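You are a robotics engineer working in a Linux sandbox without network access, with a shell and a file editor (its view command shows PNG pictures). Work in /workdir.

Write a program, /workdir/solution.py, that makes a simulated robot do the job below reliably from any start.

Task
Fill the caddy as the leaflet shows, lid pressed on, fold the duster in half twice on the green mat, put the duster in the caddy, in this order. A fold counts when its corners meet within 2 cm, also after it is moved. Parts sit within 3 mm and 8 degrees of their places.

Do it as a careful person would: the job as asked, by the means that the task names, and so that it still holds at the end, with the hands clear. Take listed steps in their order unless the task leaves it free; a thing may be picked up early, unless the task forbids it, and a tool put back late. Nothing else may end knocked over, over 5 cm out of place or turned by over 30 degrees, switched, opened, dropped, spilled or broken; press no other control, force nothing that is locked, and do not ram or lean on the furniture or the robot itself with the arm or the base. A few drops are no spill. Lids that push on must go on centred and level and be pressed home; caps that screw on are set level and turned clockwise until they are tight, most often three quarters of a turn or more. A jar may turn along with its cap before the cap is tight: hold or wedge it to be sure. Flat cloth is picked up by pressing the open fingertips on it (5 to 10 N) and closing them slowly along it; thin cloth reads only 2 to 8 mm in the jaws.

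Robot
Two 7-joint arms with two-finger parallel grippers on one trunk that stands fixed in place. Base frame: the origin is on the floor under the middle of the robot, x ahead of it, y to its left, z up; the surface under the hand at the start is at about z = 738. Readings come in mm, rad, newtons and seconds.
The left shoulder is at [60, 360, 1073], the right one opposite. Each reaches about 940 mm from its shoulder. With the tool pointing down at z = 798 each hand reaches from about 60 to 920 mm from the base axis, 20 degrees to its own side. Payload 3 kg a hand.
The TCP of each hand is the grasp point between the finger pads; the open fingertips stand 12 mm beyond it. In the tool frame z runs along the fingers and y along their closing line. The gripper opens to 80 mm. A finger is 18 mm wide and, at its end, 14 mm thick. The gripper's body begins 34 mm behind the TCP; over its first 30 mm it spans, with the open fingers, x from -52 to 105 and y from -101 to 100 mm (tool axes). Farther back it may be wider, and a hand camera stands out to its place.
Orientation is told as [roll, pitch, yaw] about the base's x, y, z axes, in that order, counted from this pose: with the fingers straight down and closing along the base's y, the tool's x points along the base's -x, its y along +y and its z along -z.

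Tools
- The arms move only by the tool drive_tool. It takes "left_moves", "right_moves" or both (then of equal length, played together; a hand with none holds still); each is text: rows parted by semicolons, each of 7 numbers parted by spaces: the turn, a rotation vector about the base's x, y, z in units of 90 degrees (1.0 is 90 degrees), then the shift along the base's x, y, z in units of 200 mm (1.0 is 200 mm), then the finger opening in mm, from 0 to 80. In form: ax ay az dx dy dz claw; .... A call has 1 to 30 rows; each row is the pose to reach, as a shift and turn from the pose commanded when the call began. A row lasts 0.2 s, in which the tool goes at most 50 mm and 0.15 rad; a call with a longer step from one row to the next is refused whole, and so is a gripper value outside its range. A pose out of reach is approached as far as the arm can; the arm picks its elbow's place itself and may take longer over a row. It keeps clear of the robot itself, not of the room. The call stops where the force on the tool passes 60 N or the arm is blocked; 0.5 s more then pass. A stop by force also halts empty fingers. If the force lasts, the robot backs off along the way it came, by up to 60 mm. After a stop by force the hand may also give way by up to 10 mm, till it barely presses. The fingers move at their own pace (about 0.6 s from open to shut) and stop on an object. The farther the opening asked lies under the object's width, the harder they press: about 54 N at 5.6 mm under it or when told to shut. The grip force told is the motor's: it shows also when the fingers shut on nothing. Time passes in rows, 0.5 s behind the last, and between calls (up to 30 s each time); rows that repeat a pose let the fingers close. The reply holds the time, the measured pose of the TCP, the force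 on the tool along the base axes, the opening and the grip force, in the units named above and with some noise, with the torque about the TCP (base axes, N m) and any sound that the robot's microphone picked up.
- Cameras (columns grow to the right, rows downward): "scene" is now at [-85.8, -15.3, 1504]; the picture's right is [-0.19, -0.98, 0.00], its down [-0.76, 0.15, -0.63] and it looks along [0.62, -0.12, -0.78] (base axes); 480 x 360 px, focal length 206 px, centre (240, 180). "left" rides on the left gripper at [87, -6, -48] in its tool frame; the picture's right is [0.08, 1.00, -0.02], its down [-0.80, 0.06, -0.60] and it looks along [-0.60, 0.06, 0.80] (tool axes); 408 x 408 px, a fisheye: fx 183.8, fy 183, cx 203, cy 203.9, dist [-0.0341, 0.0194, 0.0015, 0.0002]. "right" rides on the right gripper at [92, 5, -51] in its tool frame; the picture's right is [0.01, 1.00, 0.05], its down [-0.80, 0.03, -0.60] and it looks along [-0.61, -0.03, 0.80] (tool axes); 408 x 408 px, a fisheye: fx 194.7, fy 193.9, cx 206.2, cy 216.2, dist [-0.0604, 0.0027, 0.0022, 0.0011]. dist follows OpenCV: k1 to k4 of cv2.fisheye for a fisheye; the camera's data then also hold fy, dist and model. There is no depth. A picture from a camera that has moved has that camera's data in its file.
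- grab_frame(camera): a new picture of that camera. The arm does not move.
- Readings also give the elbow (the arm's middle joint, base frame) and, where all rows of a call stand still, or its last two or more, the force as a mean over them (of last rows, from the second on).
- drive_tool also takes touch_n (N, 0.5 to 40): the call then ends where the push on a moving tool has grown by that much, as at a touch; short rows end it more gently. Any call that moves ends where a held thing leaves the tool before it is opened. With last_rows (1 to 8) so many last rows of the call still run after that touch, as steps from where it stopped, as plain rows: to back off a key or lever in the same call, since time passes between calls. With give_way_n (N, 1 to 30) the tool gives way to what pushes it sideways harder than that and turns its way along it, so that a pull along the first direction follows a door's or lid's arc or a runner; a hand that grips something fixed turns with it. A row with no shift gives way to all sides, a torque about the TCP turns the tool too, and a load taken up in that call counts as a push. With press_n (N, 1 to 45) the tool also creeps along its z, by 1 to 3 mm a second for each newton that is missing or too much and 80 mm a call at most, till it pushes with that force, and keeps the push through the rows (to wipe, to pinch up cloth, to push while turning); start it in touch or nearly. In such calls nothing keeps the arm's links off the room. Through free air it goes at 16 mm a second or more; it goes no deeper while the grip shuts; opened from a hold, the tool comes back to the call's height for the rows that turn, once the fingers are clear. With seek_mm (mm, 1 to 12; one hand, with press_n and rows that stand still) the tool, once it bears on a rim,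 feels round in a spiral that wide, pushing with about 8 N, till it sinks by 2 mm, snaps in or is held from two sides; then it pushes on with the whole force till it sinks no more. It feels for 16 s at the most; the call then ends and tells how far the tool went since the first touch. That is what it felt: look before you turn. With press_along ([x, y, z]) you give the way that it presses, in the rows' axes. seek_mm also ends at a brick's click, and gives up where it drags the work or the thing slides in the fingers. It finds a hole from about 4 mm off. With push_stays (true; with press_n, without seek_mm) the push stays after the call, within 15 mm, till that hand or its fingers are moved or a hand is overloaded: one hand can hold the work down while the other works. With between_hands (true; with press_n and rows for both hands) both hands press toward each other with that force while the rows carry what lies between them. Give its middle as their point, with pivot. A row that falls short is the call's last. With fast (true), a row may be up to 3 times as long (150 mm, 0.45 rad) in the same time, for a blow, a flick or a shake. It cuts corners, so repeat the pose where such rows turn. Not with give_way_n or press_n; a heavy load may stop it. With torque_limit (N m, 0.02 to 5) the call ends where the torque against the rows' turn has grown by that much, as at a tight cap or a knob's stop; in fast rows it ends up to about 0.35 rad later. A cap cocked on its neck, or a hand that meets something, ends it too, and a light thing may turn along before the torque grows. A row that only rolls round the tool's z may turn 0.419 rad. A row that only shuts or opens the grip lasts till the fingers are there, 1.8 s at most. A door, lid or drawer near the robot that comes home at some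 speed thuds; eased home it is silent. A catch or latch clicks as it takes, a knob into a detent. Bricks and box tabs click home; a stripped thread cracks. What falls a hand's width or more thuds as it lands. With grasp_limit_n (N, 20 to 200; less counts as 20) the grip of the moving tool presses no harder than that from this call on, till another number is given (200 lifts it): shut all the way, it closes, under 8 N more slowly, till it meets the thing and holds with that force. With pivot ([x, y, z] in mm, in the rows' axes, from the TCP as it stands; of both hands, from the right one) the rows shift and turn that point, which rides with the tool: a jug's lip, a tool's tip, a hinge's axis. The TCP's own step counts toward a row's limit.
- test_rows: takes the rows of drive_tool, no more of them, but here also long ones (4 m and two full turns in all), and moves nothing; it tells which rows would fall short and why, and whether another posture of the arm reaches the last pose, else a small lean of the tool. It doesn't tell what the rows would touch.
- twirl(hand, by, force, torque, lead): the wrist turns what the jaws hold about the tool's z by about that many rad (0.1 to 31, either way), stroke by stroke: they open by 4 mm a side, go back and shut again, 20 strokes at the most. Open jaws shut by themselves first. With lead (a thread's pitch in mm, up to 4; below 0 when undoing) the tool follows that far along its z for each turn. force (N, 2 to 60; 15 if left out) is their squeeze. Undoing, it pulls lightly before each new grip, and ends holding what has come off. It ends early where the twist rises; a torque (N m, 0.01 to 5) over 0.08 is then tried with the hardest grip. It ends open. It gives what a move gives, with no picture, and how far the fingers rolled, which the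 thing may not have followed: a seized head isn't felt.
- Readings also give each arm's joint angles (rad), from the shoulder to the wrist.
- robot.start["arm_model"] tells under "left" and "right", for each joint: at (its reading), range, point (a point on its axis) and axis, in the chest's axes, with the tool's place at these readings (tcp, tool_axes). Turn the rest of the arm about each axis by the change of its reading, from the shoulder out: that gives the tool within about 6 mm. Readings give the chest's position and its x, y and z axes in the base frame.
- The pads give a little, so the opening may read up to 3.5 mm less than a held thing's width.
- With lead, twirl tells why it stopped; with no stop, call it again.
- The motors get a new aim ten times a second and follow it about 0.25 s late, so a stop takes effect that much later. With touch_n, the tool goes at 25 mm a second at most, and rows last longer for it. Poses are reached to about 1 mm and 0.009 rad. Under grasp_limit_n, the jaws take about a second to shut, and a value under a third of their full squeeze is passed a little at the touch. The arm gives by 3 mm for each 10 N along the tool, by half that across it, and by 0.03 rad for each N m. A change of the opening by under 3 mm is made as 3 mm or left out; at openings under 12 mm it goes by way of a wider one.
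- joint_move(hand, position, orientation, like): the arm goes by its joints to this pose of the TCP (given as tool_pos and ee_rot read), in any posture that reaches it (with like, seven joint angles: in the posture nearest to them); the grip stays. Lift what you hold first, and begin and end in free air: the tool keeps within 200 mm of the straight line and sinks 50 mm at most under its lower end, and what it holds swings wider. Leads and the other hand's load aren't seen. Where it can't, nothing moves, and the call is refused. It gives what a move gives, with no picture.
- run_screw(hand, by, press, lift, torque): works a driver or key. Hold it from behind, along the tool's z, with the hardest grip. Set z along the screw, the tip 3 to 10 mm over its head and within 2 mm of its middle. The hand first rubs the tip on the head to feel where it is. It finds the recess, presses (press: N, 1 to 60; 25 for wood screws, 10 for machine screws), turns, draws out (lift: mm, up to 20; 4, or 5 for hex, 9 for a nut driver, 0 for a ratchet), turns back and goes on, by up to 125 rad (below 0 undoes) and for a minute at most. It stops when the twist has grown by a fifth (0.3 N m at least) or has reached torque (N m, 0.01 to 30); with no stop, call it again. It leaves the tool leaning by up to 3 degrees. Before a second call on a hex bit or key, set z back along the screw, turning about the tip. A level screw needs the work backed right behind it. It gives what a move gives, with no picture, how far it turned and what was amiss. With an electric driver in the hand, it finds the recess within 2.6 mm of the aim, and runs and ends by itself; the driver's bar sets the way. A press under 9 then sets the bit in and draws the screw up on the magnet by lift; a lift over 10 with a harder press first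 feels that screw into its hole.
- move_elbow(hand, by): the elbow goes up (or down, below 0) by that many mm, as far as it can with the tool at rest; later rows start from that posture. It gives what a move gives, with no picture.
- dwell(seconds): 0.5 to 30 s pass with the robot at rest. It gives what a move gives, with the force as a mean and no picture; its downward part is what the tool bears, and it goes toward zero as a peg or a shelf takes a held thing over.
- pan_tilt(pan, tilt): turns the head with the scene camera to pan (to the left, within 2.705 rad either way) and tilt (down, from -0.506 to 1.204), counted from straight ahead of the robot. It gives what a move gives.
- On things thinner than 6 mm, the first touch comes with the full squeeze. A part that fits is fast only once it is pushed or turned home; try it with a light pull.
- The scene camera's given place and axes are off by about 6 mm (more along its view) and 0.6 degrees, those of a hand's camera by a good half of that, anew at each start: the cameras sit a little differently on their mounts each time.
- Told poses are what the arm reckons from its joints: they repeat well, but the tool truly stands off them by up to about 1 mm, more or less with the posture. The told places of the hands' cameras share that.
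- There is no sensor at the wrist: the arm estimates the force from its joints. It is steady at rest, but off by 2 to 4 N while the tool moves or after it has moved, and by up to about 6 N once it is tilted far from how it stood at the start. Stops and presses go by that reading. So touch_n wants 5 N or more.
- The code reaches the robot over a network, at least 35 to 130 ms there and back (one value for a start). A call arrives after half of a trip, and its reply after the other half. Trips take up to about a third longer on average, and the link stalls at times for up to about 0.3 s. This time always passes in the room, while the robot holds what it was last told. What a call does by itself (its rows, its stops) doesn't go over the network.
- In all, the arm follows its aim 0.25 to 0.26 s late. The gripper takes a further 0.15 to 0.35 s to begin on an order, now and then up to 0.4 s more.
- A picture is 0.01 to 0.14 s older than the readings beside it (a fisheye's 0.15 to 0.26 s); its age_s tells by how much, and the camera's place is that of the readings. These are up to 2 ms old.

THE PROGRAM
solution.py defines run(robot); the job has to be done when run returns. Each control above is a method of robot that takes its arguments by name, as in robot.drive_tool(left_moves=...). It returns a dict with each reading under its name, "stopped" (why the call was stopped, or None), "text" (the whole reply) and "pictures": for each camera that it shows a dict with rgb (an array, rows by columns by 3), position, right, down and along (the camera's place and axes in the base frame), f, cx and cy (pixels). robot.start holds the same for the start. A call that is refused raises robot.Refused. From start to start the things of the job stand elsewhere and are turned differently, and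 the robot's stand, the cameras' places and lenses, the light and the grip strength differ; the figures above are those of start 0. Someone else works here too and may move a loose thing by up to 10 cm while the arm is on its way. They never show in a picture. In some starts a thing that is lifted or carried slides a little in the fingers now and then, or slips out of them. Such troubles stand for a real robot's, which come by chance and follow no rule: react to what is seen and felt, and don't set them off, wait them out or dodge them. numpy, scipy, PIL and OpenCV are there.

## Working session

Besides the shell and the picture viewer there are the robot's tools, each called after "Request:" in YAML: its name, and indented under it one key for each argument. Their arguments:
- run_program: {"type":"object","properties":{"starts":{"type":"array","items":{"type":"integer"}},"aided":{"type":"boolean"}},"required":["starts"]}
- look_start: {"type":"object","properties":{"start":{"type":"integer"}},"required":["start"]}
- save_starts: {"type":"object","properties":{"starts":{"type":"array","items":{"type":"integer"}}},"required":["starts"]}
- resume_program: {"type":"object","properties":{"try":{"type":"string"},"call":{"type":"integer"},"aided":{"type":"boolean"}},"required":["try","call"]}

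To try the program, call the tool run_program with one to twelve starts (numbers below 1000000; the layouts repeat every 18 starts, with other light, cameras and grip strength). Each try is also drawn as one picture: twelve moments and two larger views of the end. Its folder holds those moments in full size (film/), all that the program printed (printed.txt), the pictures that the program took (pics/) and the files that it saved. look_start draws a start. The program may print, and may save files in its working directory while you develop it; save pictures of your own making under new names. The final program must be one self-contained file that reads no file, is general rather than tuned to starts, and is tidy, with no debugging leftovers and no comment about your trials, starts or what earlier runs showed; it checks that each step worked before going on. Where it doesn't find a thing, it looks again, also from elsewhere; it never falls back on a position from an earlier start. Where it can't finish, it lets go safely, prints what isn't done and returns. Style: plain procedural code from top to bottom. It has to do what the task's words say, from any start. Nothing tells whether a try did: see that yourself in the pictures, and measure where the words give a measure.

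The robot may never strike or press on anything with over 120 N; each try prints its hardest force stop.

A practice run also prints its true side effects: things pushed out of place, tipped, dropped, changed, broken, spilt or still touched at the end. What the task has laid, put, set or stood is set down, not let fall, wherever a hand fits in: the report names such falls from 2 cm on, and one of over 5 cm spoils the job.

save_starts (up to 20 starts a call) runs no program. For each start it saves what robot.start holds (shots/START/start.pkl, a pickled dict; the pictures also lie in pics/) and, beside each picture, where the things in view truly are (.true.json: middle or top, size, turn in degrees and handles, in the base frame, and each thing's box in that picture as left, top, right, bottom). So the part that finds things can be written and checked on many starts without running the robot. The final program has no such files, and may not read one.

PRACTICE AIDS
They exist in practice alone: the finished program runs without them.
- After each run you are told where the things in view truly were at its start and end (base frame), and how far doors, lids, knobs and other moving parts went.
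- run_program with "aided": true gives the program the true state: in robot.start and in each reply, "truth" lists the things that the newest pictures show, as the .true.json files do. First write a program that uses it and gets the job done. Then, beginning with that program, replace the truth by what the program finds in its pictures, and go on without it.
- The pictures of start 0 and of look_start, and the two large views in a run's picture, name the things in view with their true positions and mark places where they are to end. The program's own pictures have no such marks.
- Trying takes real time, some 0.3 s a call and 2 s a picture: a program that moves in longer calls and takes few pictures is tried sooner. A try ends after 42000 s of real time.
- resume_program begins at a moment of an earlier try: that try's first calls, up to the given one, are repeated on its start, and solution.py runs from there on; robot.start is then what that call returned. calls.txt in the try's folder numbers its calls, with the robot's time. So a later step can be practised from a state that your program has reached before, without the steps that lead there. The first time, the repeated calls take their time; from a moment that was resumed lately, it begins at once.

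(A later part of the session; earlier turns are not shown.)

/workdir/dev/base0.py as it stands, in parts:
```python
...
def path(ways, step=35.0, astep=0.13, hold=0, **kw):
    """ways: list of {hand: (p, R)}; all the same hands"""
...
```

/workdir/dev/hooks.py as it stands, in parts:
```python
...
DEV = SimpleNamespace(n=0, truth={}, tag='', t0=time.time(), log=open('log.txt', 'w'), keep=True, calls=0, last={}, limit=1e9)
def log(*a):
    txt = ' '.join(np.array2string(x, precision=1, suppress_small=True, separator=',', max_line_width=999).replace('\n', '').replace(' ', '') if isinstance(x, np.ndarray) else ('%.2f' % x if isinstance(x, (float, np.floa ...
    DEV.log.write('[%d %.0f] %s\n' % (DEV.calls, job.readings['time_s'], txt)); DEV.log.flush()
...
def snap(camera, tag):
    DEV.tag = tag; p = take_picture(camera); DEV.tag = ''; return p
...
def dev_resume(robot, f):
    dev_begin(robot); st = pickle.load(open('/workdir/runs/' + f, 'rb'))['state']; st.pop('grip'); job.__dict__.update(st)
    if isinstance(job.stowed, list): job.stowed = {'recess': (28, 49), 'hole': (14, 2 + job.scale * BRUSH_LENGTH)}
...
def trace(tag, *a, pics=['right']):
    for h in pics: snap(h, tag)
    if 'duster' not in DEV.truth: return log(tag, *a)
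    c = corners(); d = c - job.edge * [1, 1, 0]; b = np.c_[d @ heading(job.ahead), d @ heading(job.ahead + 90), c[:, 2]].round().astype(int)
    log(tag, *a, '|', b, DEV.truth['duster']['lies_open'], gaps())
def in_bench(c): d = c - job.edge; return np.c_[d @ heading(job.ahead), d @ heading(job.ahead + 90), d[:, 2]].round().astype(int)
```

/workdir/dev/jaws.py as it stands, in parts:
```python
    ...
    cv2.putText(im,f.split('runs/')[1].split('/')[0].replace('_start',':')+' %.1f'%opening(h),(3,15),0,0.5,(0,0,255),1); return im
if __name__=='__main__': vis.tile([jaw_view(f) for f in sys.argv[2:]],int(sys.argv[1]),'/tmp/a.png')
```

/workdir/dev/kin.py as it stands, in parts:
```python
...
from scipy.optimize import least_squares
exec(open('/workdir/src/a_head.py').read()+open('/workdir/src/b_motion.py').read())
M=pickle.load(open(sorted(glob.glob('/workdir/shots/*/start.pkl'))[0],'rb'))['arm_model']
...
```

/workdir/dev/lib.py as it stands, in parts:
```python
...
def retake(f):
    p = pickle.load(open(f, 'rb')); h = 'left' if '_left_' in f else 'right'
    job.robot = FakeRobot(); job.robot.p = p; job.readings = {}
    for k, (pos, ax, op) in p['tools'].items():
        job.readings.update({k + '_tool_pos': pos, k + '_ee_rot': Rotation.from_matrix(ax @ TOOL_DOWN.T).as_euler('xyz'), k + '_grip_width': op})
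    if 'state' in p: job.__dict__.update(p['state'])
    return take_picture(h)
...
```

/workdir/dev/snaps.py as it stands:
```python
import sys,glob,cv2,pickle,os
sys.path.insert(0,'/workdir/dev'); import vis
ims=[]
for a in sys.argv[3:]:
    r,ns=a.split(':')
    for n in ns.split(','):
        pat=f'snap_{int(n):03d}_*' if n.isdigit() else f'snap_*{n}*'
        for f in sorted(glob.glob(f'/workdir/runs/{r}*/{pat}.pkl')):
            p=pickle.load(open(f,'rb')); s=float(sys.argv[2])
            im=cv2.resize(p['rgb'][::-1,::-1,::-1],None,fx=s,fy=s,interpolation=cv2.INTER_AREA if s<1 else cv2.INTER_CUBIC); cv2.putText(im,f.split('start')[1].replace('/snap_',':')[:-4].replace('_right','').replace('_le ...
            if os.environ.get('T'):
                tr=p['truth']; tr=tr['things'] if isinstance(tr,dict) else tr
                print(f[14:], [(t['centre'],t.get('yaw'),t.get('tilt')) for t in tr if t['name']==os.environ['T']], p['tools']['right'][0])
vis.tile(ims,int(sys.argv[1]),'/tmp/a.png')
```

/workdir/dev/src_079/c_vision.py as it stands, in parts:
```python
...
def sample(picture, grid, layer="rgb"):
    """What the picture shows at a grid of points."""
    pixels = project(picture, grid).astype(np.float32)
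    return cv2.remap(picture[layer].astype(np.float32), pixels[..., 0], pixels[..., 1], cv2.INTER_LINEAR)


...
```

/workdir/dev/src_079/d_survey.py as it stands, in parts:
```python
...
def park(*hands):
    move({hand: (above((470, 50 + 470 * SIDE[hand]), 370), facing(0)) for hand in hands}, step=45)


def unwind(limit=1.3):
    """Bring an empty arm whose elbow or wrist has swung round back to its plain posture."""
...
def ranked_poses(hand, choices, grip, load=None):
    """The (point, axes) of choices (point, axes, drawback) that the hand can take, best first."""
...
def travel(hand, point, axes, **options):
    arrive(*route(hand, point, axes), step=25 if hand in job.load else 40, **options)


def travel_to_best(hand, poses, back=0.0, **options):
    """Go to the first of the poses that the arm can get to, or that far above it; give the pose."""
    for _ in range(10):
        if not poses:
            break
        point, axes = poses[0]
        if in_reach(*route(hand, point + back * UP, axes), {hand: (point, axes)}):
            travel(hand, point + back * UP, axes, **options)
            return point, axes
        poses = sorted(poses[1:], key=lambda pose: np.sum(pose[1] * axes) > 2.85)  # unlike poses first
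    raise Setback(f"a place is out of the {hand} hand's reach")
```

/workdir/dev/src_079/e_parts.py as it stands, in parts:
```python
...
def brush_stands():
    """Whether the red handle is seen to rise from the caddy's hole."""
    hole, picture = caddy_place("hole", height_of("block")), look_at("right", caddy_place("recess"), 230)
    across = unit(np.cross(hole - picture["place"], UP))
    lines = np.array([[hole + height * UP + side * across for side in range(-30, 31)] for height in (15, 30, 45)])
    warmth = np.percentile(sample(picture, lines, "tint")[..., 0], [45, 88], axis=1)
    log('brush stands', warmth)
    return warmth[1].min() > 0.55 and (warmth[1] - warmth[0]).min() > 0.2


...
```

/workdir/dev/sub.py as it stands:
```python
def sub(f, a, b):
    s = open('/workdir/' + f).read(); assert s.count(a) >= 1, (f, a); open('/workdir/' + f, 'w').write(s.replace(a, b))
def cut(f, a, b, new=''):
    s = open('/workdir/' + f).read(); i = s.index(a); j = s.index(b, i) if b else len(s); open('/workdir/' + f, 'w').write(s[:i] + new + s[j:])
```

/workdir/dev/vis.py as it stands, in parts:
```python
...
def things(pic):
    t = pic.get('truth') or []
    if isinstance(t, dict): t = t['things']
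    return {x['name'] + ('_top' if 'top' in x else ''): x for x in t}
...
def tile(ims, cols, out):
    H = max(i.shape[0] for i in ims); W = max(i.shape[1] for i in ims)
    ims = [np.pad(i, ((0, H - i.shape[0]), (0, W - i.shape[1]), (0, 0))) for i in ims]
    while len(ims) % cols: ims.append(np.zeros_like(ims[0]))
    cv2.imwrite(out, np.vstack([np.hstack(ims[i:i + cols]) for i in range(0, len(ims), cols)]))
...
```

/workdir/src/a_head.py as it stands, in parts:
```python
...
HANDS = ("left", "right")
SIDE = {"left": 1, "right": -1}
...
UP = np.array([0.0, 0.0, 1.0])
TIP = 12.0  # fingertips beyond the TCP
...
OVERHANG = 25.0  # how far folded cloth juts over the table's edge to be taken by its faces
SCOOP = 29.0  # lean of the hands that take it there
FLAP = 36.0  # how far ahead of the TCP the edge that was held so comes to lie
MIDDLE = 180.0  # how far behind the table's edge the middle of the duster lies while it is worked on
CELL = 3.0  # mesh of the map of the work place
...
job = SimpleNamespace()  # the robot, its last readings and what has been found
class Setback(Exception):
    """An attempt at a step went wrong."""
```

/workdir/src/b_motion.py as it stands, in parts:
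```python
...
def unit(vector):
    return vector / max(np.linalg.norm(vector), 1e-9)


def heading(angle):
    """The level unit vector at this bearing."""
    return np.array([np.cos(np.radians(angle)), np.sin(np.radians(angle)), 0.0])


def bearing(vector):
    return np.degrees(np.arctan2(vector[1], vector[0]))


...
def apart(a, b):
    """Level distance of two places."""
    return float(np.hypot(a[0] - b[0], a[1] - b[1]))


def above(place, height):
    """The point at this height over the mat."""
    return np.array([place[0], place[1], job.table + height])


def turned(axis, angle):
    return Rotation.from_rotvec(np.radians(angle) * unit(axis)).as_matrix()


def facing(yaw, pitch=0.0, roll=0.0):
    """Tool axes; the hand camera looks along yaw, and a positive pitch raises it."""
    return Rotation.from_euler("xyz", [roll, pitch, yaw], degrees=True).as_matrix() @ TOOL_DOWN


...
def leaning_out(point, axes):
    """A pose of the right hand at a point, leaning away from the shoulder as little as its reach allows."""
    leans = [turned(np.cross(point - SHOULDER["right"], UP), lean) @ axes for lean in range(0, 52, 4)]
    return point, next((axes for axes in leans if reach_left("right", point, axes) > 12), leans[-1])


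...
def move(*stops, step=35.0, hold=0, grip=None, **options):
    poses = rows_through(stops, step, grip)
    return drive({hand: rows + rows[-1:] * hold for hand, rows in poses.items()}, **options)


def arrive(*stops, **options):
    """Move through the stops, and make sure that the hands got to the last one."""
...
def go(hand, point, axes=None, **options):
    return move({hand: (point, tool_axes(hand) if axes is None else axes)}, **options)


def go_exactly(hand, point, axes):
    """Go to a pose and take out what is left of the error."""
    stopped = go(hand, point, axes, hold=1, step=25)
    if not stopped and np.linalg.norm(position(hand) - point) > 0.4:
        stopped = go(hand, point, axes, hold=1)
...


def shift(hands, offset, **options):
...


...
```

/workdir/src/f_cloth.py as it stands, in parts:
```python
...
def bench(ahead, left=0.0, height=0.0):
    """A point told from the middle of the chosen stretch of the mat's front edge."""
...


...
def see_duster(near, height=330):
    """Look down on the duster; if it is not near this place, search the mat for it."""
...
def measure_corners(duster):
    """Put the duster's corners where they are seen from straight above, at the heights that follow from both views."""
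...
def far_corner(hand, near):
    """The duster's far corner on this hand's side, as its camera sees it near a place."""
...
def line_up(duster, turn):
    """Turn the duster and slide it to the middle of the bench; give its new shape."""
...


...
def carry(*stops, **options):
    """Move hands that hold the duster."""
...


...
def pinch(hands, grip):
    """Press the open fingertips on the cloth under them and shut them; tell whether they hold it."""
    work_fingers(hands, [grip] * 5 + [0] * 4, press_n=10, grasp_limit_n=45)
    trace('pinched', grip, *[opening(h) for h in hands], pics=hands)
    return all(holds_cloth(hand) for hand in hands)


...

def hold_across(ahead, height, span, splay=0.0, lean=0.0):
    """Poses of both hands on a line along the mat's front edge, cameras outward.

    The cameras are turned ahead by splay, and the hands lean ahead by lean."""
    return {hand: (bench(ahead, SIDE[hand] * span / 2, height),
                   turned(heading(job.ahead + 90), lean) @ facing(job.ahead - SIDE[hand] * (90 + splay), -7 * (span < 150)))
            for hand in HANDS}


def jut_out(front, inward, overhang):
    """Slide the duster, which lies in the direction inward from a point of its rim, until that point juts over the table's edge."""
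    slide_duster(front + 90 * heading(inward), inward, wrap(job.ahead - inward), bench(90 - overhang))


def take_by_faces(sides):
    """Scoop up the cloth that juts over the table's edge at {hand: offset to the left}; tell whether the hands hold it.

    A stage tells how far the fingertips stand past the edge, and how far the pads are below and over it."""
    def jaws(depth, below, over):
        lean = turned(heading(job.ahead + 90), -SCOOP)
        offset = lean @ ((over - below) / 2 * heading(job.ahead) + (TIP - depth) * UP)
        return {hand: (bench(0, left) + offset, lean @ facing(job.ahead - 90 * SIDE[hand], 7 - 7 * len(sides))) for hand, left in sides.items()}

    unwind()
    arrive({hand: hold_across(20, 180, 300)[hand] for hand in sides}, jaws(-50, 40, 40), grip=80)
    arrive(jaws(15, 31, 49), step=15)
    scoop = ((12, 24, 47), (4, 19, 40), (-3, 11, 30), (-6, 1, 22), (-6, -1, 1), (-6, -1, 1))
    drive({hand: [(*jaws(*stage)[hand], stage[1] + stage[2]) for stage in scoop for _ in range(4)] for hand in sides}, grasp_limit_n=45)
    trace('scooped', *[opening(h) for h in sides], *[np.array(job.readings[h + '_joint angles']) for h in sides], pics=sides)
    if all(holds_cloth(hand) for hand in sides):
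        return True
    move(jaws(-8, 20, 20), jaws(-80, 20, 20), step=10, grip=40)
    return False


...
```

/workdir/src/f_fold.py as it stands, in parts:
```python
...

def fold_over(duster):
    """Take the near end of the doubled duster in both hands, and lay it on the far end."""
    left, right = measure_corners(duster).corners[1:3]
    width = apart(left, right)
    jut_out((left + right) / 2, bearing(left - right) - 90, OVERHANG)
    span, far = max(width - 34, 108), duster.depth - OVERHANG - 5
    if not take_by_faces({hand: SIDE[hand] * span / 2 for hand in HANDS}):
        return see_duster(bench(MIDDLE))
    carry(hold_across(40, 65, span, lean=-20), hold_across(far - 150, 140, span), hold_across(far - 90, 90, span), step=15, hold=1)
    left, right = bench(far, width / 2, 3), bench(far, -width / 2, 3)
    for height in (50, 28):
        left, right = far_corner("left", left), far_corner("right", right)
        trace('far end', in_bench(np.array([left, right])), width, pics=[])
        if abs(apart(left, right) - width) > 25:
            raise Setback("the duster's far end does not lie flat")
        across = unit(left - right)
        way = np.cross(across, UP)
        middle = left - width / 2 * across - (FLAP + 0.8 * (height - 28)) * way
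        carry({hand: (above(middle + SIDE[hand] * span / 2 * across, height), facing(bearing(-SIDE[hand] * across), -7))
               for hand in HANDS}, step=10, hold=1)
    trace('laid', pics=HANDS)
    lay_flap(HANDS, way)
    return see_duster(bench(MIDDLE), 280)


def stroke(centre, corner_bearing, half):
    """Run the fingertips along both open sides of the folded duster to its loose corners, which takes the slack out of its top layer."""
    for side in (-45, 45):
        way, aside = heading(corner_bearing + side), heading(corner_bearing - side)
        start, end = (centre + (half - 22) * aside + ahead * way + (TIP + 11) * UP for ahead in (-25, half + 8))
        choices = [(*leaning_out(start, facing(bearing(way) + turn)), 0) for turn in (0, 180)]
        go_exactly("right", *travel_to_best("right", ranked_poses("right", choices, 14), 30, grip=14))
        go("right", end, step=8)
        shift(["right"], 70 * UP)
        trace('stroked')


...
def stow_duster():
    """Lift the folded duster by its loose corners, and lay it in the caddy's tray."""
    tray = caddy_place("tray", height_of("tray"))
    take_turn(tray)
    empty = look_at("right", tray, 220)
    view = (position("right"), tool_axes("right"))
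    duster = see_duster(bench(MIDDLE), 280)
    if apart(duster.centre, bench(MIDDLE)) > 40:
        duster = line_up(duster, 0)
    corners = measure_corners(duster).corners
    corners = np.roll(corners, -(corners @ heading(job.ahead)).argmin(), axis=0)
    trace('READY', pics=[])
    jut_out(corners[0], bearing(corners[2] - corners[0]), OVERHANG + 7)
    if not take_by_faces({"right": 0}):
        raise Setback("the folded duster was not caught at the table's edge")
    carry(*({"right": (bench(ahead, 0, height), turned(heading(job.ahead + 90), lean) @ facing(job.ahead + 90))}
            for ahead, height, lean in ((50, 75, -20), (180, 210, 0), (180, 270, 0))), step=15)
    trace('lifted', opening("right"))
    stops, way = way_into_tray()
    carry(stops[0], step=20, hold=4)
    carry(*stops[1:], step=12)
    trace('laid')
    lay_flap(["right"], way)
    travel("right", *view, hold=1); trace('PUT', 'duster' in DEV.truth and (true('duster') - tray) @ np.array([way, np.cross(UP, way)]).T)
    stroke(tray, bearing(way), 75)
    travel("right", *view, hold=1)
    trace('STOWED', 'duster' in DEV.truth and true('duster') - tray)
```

```bash
cd /workdir && python - <<'E'
exec(open('/workdir/dev/lib.py').read())
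ims=[]
for f in sorted(glob.glob('runs/091_start112/snap*far_corner*')+glob.glob('runs/091_start112/snap*laid*'))[:6]+glob.glob('runs/091_start112/snap*stroked*')[:0]:
    p=retake(f); s=1 if '_left_' in f else -1
    a,l=np.meshgrid(np.arange(330,210,-.5),np.arange(s*72+55,s*72-55,-.5),indexing='ij')
    g=bench(0,0,3)+a[...,None]*heading(job.ahead)+l[...,None]*heading(job.ahead+90)
    im=sample(p,g)[...,::-1].astype(np.uint8).copy(); im[100]=255; im[:,110]=255; ims.append(im)
vis.tile(ims,6,'/tmp/a.png')
E
```

```text
(no output)
```

View /tmp/a.png

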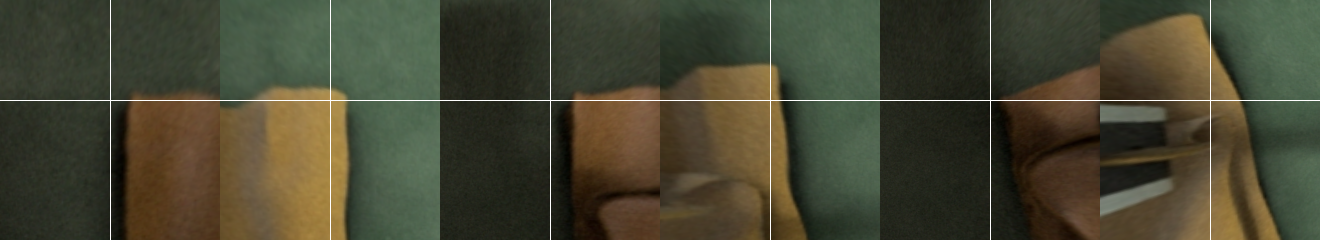

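```bash
cd /workdir && cat > dev/top.py <<'E'
exec(open('/workdir/dev/lib.py').read())
def top_view(f, half=110, res=0.8):
    p=retake(f); T=vis.things(p); c=np.array(T['duster']['centre'],float)
    a,l=np.meshgrid(np.arange(half,-half,-res),np.arange(half,-half,-res),indexing='ij')
    im=sample(p,c+a[...,None]*heading(job.ahead)+l[...,None]*heading(job.ahead+90))
    im=im+1.5*(im-cv2.GaussianBlur(im,(0,0),5))
    im=(255*(im/np.percentile(im,99.5)).clip(0,1))[...,::-1].astype(np.uint8).copy()
    cv2.putText(im,f.split('runs/')[1].split('/')[0].replace('_start',':'),(3,15),0,0.5,(0,0,255),1); return im
if __name__=='__main__': vis.tile([top_view(f) for f in sys.argv[2:]],int(sys.argv[1]),'/tmp/a.png')
E
ls runs/091_start112/snap* | sed 's/.*snap_//' | tail -42 | head -24 | tr '\n' ' '; n=$(ls runs/091_start112/snap*right_laid* | head -1 | sed 's/.*snap_0*//;s/_.*//'); python dev/top.py 5 runs/091_start112/snap_$(printf %03d $((n+1)))* runs/091_start112/snap*PUT* runs/083_start34/snap*TWICE* runs/082_start34/snap*TWICE* runs/090_start34/snap*STOWED*; cp /tmp/a.png /tmp/c.png;  python dev/snaps.py 4 0.85 091_start112:right_far_corner,$n,lifted; python -c "
import cv2,numpy as np
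a,b=cv2.imread('/tmp/a.png'),cv2.imread('/tmp/c.png'); w=max(a.shape[1],b.shape[1]); p=lambda i:np.pad(i,((0,0),(0,w-i.shape[1]),(0,0))); cv2.imwrite('/tmp/a.png',np.vstack([p(b),p(a[30:290])]))"
```

```text
085_right_see_duster.pkl 086_right_measure_corners.pkl 087_right_measure_corners.pkl 088_right_measure_corners.pkl 089_right_measure_corners.pkl 090_left_pinched.pkl 091_right_pinched.pkl 092_left_hang.pkl 093_right_hang.pkl 094_right_see_duster.pkl 095_right_see_duster.pkl 096_right_measure_corners.pkl 097_right_measure_corners.pkl 098_right_measure_corners.pkl 099_right_measure_corners.pkl 100_left_scooped.pkl 101_right_scooped.pkl 102_left_far_corner.pkl 103_right_far_corner.pkl 104_left_far_corner.pkl 105_right_far_corner.pkl 106_left_laid.pkl 107_right_laid.pkl 108_right_see_duster.pkl 
```

View /tmp/a.png

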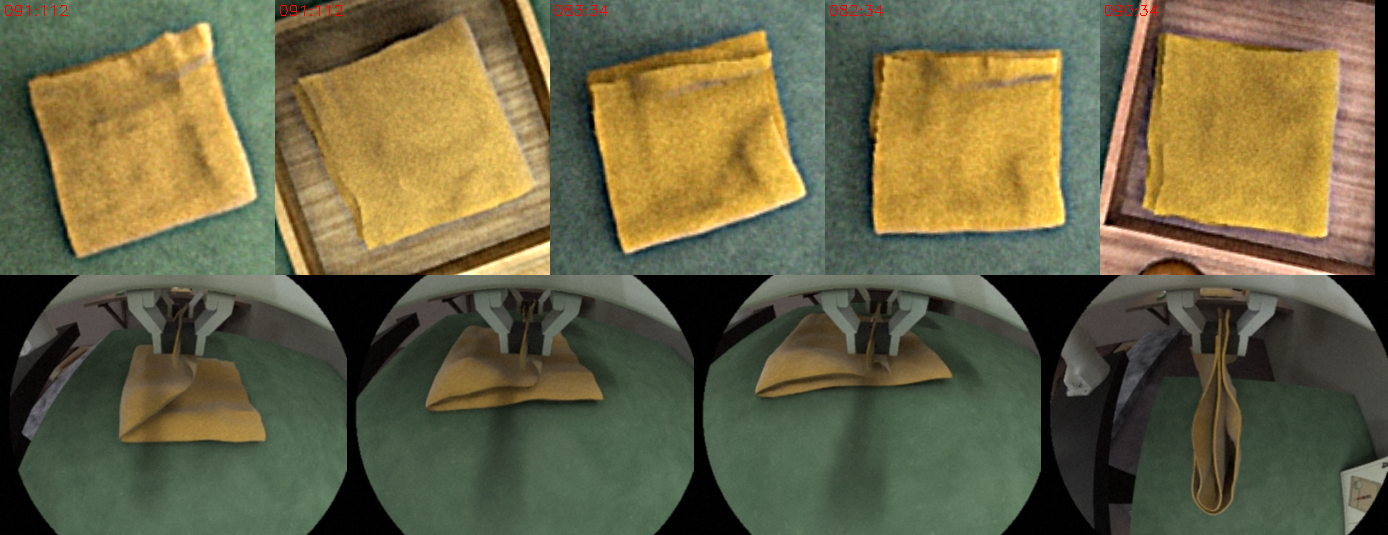

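```bash
cd /workdir && python - <<'E'
import sys; sys.path.insert(0,'dev')
from sub import *
sub('src/e_parts.py','for height in (15, 30, 45)])','for height in (15, 22, 30)])')
sub('src/d_survey.py','''    for _ in range(10):
        if not poses:''','''    if not job.load:
        unwind(1.6)
    for _ in range(10):
        if not poses:''')
cut('src/f_cloth.py','def hold_across(','def jut_out','''def hold_across(ahead, height, span, lean=0.0):
    """Poses of both hands on a line along the table's edge, cameras outward, leaning ahead by lean."""
    return side_by_side(bench(ahead, 0, height), job.ahead, span, lean)


def side_by_side(middle, yaw, span, lean):
    """Poses of both hands across the direction yaw, leaning that way; close together, they also lean apart."""
    return {hand: (middle + SIDE[hand] * span / 2 * heading(yaw + 90),
                   turned(heading(yaw + 90), lean) @ facing(yaw - 90 * SIDE[hand], -12 * (0 < span < 150))) for hand in HANDS}


''')
cut('src/f_cloth.py','def take_by_faces(','    scoop = ','''def take_by_faces(hands, span):
    """Scoop up the cloth that juts over the table's edge, and shut the hands on it; tell whether they hold it."""
    def jaws(depth, below, over):
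        """Poses with the fingertips that far past the edge, and the pads that far below and over it."""
        offset = turned(heading(job.ahead + 90), -SCOOP) @ ((over - below) / 2 * heading(job.ahead) + (TIP - depth) * UP)
        return side_by_side(bench(0) + offset, job.ahead, span, -SCOOP)

    def with_hands(*stops):
        return [{hand: stop[hand] for hand in hands} for stop in stops]

    unwind()
    arrive(*with_hands(hold_across(250, 200, 2 * span), hold_across(150, 100, span), hold_across(0, 90, span, -SCOOP)), grip=80)
    arrive(*with_hands(jaws(-50, 40, 40), jaws(15, 31, 49)), step=15)
''')
s=open('src/f_cloth.py').read()
s=s.replace('for hand in sides','for hand in hands').replace('for h in sides','for h in hands').replace('pics=sides','pics=hands').replace('move(jaws(-8, 20, 20), jaws(-80, 20, 20), step','move(*with_hands(jaws(-8, 20, 20), jaws(-80, 20, 20)), step')
open('src/f_cloth.py','w').write(s)
cut('src/f_fold.py','def fold_over(',"    trace('laid', pics=HANDS)",'''def fold_over(duster):
    """Take the near end of the doubled duster in both hands, and swing it over onto the far end."""
    far_left, left, right, far_right = measure_corners(duster).corners
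    width, length = apart(left, right), apart(far_left + far_right, left + right) / 2
    span, far = max(width - 34, 108), length - OVERHANG
    park("right")
    travel("left", *side_by_side(above(far_left, 88) - 55 * heading(job.ahead) - width / 2 * heading(job.ahead + 90), job.ahead, span, 10)["left"], hold=1)
    left_camera_error = far_corner("left", above(far_left, 3)) - above(far_left, 3)
    jut_out((left + right) / 2, bearing(left - right) - 90, OVERHANG)
    if not take_by_faces(HANDS, span):
        return see_duster(bench(MIDDLE))
    arc = ((35, 70, -20), (far - length / 2, length / 2 - 4, 0), (far - 92, 123, 5), (far - 55, 88, 10))
    carry(*(hold_across(ahead, height, span, lean) for ahead, height, lean in arc), step=15, hold=1)
    far_left, far_right = (far_corner(hand, bench(far, SIDE[hand] * width / 2, 3)) for hand in HANDS)
    far_left -= left_camera_error
    trace('far end', in_bench(np.array([far_left, far_right])), width, far, left_camera_error, pics=[])
    if abs(apart(far_left, far_right) - width) > 25:
        raise Setback("the duster's far end does not lie flat")
    way = unit(np.cross(far_left - far_right, UP))
    middle = far_left + width / 2 * unit(far_right - far_left)
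    carry(*(side_by_side(above(middle - short * way, height), bearing(way), span, 15) for short, height in ((37, 50), (29, 27))), step=10, hold=1)
''')
sub('src/a_head.py','FLAP = 36.0  # how far ahead of the TCP the edge that was held so comes to lie\n','')
sub('src/f_fold.py','take_by_faces({"right": 0})','take_by_faces(["right"], 0)')
cut('src/f_fold.py','    carry(*({"right": (bench(ahead, 0, height), turned',"    trace('lifted'",'''    carry(*({"right": hold_across(ahead, height, 0, lean)["right"]} for ahead, height, lean in ((50, 75, -20), (180, 210, 0), (180, 270, 0))), step=15)
''')
cut('src/f_fold.py','        choices = [(*leaning_out(start',"        trace('stroked')",'''        choices = [(start, facing(bearing(way) + turn), turn % 180 / 3) for turn in range(0, 360, 90)]
        choices = [choice for choice in choices if ranked_poses("right", [(end, *choice[1:])], 14)]
        with suppress(Setback):
            go_exactly("right", *travel_to_best("right", ranked_poses("right", choices, 14), 30, grip=14))
            go("right", end, step=8)
            shift(["right"], 70 * UP)
''')
sub('src/f_fold.py',"    trace('laid', pics=HANDS)","    trace('laid', *[np.array(job.readings[h + '_joint angles']) for h in HANDS], pics=HANDS)")
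E
grep -n "hold_across\|FLAP" src/*.py | cut -c1-170
cat > dev/x_once.py <<'E'
import glob
def run(robot):
    s = os.getcwd().split('start')[-1]
    try:
        dev_resume(robot, sorted(glob.glob(f'/workdir/runs/*_start{s}/snap*hang.pkl'))[-1][14:]); DEV.limit = job.readings['time_s'] + 800; DEV.short = 1
        duster = see_duster(bench(120), 280)
        duster = fold_over(line_up(duster, job.ahead - 90 - duster.yaw))
        trace('TWICE', duster.depth, duster.width, duster.area / duster.depth / duster.width)
        stroke(duster.centre, duster.yaw + 45, (duster.depth + duster.width) / 4)
        line_up(duster, job.ahead + 135 - duster.yaw)
        stow_duster()
    except Exception as e:
        log('CRASH', traceback.format_exc()[-400:])
    snap('right', 'end')
E
dev/build.sh dev/x_once.py
```

```text
src/f_cloth.py:174:def hold_across(ahead, height, span, lean=0.0):
src/f_cloth.py:201:    arrive(*with_hands(hold_across(250, 200, 2 * span), hold_across(150, 100, span), hold_across(0, 90, span, -SCOOP)), grip=80)
src/f_fold.py:18:    carry({hand: (above(position(hand), 100), tool_axes(hand)) for hand in HANDS}, hold_across(100, drop + 35, span), step=25, hold=2)
src/f_fold.py:20:    carry(hold_across(-70, drop + 35, span), hold_across(-70, 50, span),
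src/f_fold.py:21:          *(hold_across(ahead, height, span, lean=16) for ahead, height in ((-10, 25), (20, 20), (drop + 40, 20))), step=20)
src/f_fold.py:39:    carry(*(hold_across(ahead, height, span, lean) for ahead, height, lean in arc), step=15, hold=1)
src/f_fold.py:128:    carry(*({"right": hold_across(ahead, height, 0, lean)["right"]} for ahead, height, lean in ((50, 75, -20), (180, 210, 0), (180, 270, 0))), step=15)
```

```bash
cd /workdir && ls && wc -l src/*.py && cat dev/x_once.py && cat src/f_fold.py
```

```text
__pycache__
dev
pics
runs
shots
solution.py
src
start0
tmp
   45 src/a_head.py
  183 src/b_motion.py
  112 src/c_vision.py
  240 src/d_survey.py
  429 src/e_parts.py
  287 src/f_cloth.py
  140 src/f_fold.py
   47 src/g_main.py
 1483 total
import glob
def run(robot):
    s = os.getcwd().split('start')[-1]
    try:
        dev_resume(robot, sorted(glob.glob(f'/workdir/runs/*_start{s}/snap*hang.pkl'))[-1][14:]); DEV.limit = job.readings['time_s'] + 800; DEV.short = 1
        duster = see_duster(bench(120), 280)
        duster = fold_over(line_up(duster, job.ahead - 90 - duster.yaw))
        trace('TWICE', duster.depth, duster.width, duster.area / duster.depth / duster.width)
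        stroke(duster.centre, duster.yaw + 45, (duster.depth + duster.width) / 4)
        line_up(duster, job.ahead + 135 - duster.yaw)
        stow_duster()
    except Exception as e:
        log('CRASH', traceback.format_exc()[-400:])
    snap('right', 'end')
# ---------------------------------------------------------------- folding the duster

def fold_across(duster, grip):
    """Pinch up the duster's middle line, let its halves hang, and pull it back onto the mat doubled."""
    corners = duster.corners * [1, 1, 0]
    along, across = corners[[0, 3]].mean(0) - corners[[1, 2]].mean(0), corners[:2].mean(0) - corners[2:].mean(0)
    line, poses = unit(across + np.cross(UP, along)), {}
    crossing = duster.outline[np.abs((duster.outline - corners.mean(0)) @ np.cross(line, UP)) < 1]
    for hand in HANDS:
        outward = SIDE[hand] * line
        poses[hand] = (crossing[(crossing @ outward).argmax()] - 15 * outward, facing(bearing(-outward), -7))
    hover(poses, 18, grip)
    if not pinch(HANDS, grip):
        let_cloth_go(HANDS, grip)
        return see_duster(bench(MIDDLE))
    log('at', in_bench(np.array([position(h) for h in HANDS])))
    drop, span = np.linalg.norm(along) / 2, apart(position("left"), position("right"))
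    carry({hand: (above(position(hand), 100), tool_axes(hand)) for hand in HANDS}, hold_across(100, drop + 35, span), step=25, hold=2)
    trace('hang', span, pics=HANDS)
    carry(hold_across(-70, drop + 35, span), hold_across(-70, 50, span),
          *(hold_across(ahead, height, span, lean=16) for ahead, height in ((-10, 25), (20, 20), (drop + 40, 20))), step=20)
    work_fingers(HANDS, [25, 25])
    shift(HANDS, 70 * UP)
    return see_duster(bench(120), 280)


def fold_over(duster):
    """Take the near end of the doubled duster in both hands, and swing it over onto the far end."""
    far_left, left, right, far_right = measure_corners(duster).corners
    width, length = apart(left, right), apart(far_left + far_right, left + right) / 2
    span, far = max(width - 34, 108), length - OVERHANG
    park("right")
    travel("left", *side_by_side(above(far_left, 88) - 55 * heading(job.ahead) - width / 2 * heading(job.ahead + 90), job.ahead, span, 10)["left"], hold=1)
    left_camera_error = far_corner("left", above(far_left, 3)) - above(far_left, 3)
    jut_out((left + right) / 2, bearing(left - right) - 90, OVERHANG)
    if not take_by_faces(HANDS, span):
        return see_duster(bench(MIDDLE))
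    arc = ((35, 70, -20), (far - length / 2, length / 2 - 4, 0), (far - 92, 123, 5), (far - 55, 88, 10))
    carry(*(hold_across(ahead, height, span, lean) for ahead, height, lean in arc), step=15, hold=1)
    far_left, far_right = (far_corner(hand, bench(far, SIDE[hand] * width / 2, 3)) for hand in HANDS)
    far_left -= left_camera_error
    trace('far end', in_bench(np.array([far_left, far_right])), width, far, left_camera_error, pics=[])
    if abs(apart(far_left, far_right) - width) > 25:
        raise Setback("the duster's far end does not lie flat")
    way = unit(np.cross(far_left - far_right, UP))
    middle = far_left + width / 2 * unit(far_right - far_left)
    carry(*(side_by_side(above(middle - short * way, height), bearing(way), span, 15) for short, height in ((37, 50), (29, 27))), step=10, hold=1)
    trace('laid', *[np.array(job.readings[h + '_joint angles']) for h in HANDS], pics=HANDS)
    lay_flap(HANDS, way)
    return see_duster(bench(MIDDLE), 280)


def stroke(centre, corner_bearing, half):
    """Run the fingertips along both open sides of the folded duster to its loose corners, which takes the slack out of its top layer."""
    for side in (-45, 45):
        way, aside = heading(corner_bearing + side), heading(corner_bearing - side)
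        start, end = (centre + (half - 22) * aside + ahead * way + (TIP + 11) * UP for ahead in (-25, half + 8))
        choices = [(start, facing(bearing(way) + turn), turn % 180 / 3) for turn in range(0, 360, 90)]
        choices = [choice for choice in choices if ranked_poses("right", [(end, *choice[1:])], 14)]
        with suppress(Setback):
            go_exactly("right", *travel_to_best("right", ranked_poses("right", choices, 14), 30, grip=14))
            go("right", end, step=8)
            shift(["right"], 70 * UP)
        trace('stroked')


def folds_of(duster):
    """How often the duster looks neatly folded in half."""
    short, long = sorted((duster.depth, duster.width))
    if duster.area < 0.85 * short * long or abs(short - DUSTER / 2 - 10) > 18:
        return 0
    return 2 if long < DUSTER / 2 + 28 else int(abs(long - DUSTER - 10) < 25)


def fold_duster():
    """Spread the duster out, fold it in half twice, and turn its loose corners to the table's edge."""
    survey()
    choose_bench()
    duster = open_out(see_duster(bench(MIDDLE)))
    for grip in (PINCH, 54, 64):
        duster = fold_across(pull_square(duster), grip)
        if duster.area < 0.75 * DUSTER ** 2:
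            break
    trace('ONCE', duster.depth, duster.width, duster.area / duster.depth / duster.width, pics=[])
    if folds_of(duster) != 1:
        raise Setback("the first fold went wrong")
    for turn in (-90, 0, 0):
        duster = fold_over(line_up(duster, job.ahead + turn - duster.yaw))
        if folds_of(duster) != 1:
            break
    trace('TWICE', duster.depth, duster.width, duster.area / duster.depth / duster.width, pics=[])
    if folds_of(duster) != 2:
        raise Setback("the second fold went wrong")
    stroke(duster.centre, duster.yaw + 45, (duster.depth + duster.width) / 4)
    line_up(duster, job.ahead + 135 - duster.yaw)


# ---------------------------------------------------------------- putting the duster away

def way_into_tray():
    """Stops that lay the hanging duster down along a diagonal of the tray, and the direction in which they lead."""
    tray, boxes, points = caddy_place("tray", height_of("tray")), hand_boxes(22), obstacles()
    for turn in (135, -135, 45, -45):
        way = heading(job.caddy.yaw + turn)
        stops = [{"right": leaning_out(tray + ahead * way + rise * UP, facing(bearing(way) - 90))}
                 for ahead, rise in ((-105, 265), (-105, 190), (-75, 160), (50, 28), (90, 50))]
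        if min(clearance(*stop["right"], boxes, points) for stop in stops) > 3 and in_reach(*stops):
            log('way', turn, round(np.degrees(np.arccos(-stops[3]["right"][1][2, 2]))))
            return stops[:-1], way
    raise Setback("the tray is out of reach")


def stow_duster():
    """Lift the folded duster by its loose corners, and lay it in the caddy's tray."""
    tray = caddy_place("tray", height_of("tray"))
    take_turn(tray)
    empty = look_at("right", tray, 220)
    view = (position("right"), tool_axes("right"))
    duster = see_duster(bench(MIDDLE), 280)
    if apart(duster.centre, bench(MIDDLE)) > 40:
        duster = line_up(duster, 0)
    corners = measure_corners(duster).corners
    corners = np.roll(corners, -(corners @ heading(job.ahead)).argmin(), axis=0)
    trace('READY', pics=[])
    jut_out(corners[0], bearing(corners[2] - corners[0]), OVERHANG + 7)
    if not take_by_faces(["right"], 0):
        raise Setback("the folded duster was not caught at the table's edge")
    carry(*({"right": hold_across(ahead, height, 0, lean)["right"]} for ahead, height, lean in ((50, 75, -20), (180, 210, 0), (180, 270, 0))), step=15)
    trace('lifted', opening("right"))
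    stops, way = way_into_tray()
    carry(stops[0], step=20, hold=4)
    carry(*stops[1:], step=12)
    trace('laid')
    lay_flap(["right"], way)
    travel("right", *view, hold=1); trace('PUT', 'duster' in DEV.truth and (true('duster') - tray) @ np.array([way, np.cross(UP, way)]).T)
    stroke(tray, bearing(way), 75)
    travel("right", *view, hold=1)
    trace('STOWED', 'duster' in DEV.truth and true('duster') - tray)
```

```bash
cd /workdir && cat src/g_main.py src/a_head.py && cat dev/build.sh
```

```text
# ---------------------------------------------------------------- the job

def empty_hands():
    """Put down on the mat whatever is still held, and lift the open hands clear."""
    hanging = [hand for hand in HANDS if hand not in job.load and holds_cloth(hand) and position(hand)[2] > job.table + 18]
    if hanging:
        aside = {hand: (position(hand) - job.edge) @ heading(job.ahead + 90) for hand in hanging}
        move(*({hand: (bench(ahead, aside[hand], height), tool_axes(hand)) for hand in hanging} for ahead, height in ((100, 200), (280, 25))))
    for hand in HANDS:
        if holds(hand):
            try:
                go(hand, above(position(hand), max(position(hand)[2] - job.table + 30, 100)), step=15)
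                spot = open_spot(BETWEEN_HANDS, 130)
                choices = [(above(spot, 110), turned(UP, turn) @ job.load[hand].axes, 0) for turn in range(0, 360, 20)]
                travel_to_best(hand, ranked_poses(hand, choices, 80))
                set_down(hand, spot)
            except Setback:
                touch_down(hand, position(hand)[2] - job.table - TIP - 2)
        let_go(hand)
        go(hand, above(position(hand), max(position(hand)[2] - job.table, 200)))


def persist(step, attempts):
    """Try a step until it has worked."""
    for attempt in range(attempts):
        try:
            return step()
        except (Setback, job.robot.Refused) as setback:
            log('SETBACK', step.__name__, str(setback)[:90])
            empty_hands()
            if attempt == attempts - 1:
                raise


def run(robot):
    vars(job).update(robot=robot, readings=dict(robot.start), grip={hand: 80.0 for hand in HANDS}, load={},
                     camera_error={hand: np.zeros(6) for hand in HANDS}, mat_tint={},
                     table=740.0, scale=1.0, surveys=0, stowed={})
    steps = [(find_caddy, 3, "find the caddy"), (seat_tin, 7, "seat the tin"), (close_tin, 7, "press the lid on"),
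             (stand_brush, 7, "stand the brush"), (fold_duster, 8, "fold the duster"), (stow_duster, 4, "put the duster in the caddy")]
    for done, (step, attempts, _) in enumerate(steps):
        try:
            persist(step, attempts)
        except (Setback, robot.Refused) as setback:
            print(f"Stopped: {setback}. Not done: {', '.join(words for _, _, words in steps[done:])}.")
            return
    print("The caddy is filled and the folded duster lies in it.")
"""Fill the waxing caddy, fold the duster in half twice and lay it in the caddy.

Lengths are in mm, angles in degrees and places in the base frame.
"""
from contextlib import suppress
from types import SimpleNamespace

import cv2
import numpy as np
from scipy import ndimage
from scipy.optimize import least_squares
from scipy.spatial import cKDTree
from scipy.spatial.transform import Rotation

HANDS = ("left", "right")
SIDE = {"left": 1, "right": -1}
SHOULDER = {hand: np.array([60.0, 360.0 * SIDE[hand], 1073.0]) for hand in HANDS}
TOOL_DOWN = np.diag([-1.0, 1.0, -1.0])
UP = np.array([0.0, 0.0, 1.0])
TIP = 12.0  # fingertips beyond the TCP
CAMERA = np.array([90.0, 0.0, -50.0])  # about where a hand camera sits, in tool axes
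BETWEEN_HANDS = (520.0, -60.0)  # a place that both hands reach with ease
PINCH = 44.0  # finger opening from which cloth is pinched up
OVERHANG = 25.0  # how far folded cloth juts over the table's edge to be taken by its faces
SCOOP = 29.0  # lean of the hands that take it there
MIDDLE = 180.0  # how far behind the table's edge the middle of the duster lies while it is worked on
CELL = 3.0  # mesh of the map of the work place
TALL = 290.0  # height assumed for bulky things that are no part of the job

# Usual sizes of the things; the true ones differ by a factor that is measured.
RADIUS = {"tin": 26.3, "lid": 27.0, "label": 19.2, "recess": 27.0, "hole": 7.6}
HEIGHT = {"tin": 39.0, "lid": 11.0, "closed tin": 43.0, "brush": 20.0, "duster": 45.0,
          "block": 20.0, "wall": 29.0, "tray": 5.5, "recess": 11.3, "hole": 2.0}
CADDY_SIZE = (280.0, 210.0)
IN_CADDY = {"recess": (-105.0, 43.0), "hole": (-105.0, -54.2), "tray": (35.0, 0.0)}  # ahead, to the left
BRUSH_LENGTH, HANDLE_LENGTH = 118.7, 74.0
DUSTER = 290.0

job = SimpleNamespace()  # the robot, its last readings and what has been found


class Setback(Exception):
    """An attempt at a step went wrong."""


#!/bin/bash
# build.sh [experiment]  : dev build with hooks; no argument: final build
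cd /workdir
if [ -z "$1" ]; then cat src/*.py > solution.py; else cat src/*.py dev/hooks.py "$@" > solution.py; fi
python -m py_compile solution.py && python -m pyflakes solution.py 2>/dev/null | head
```

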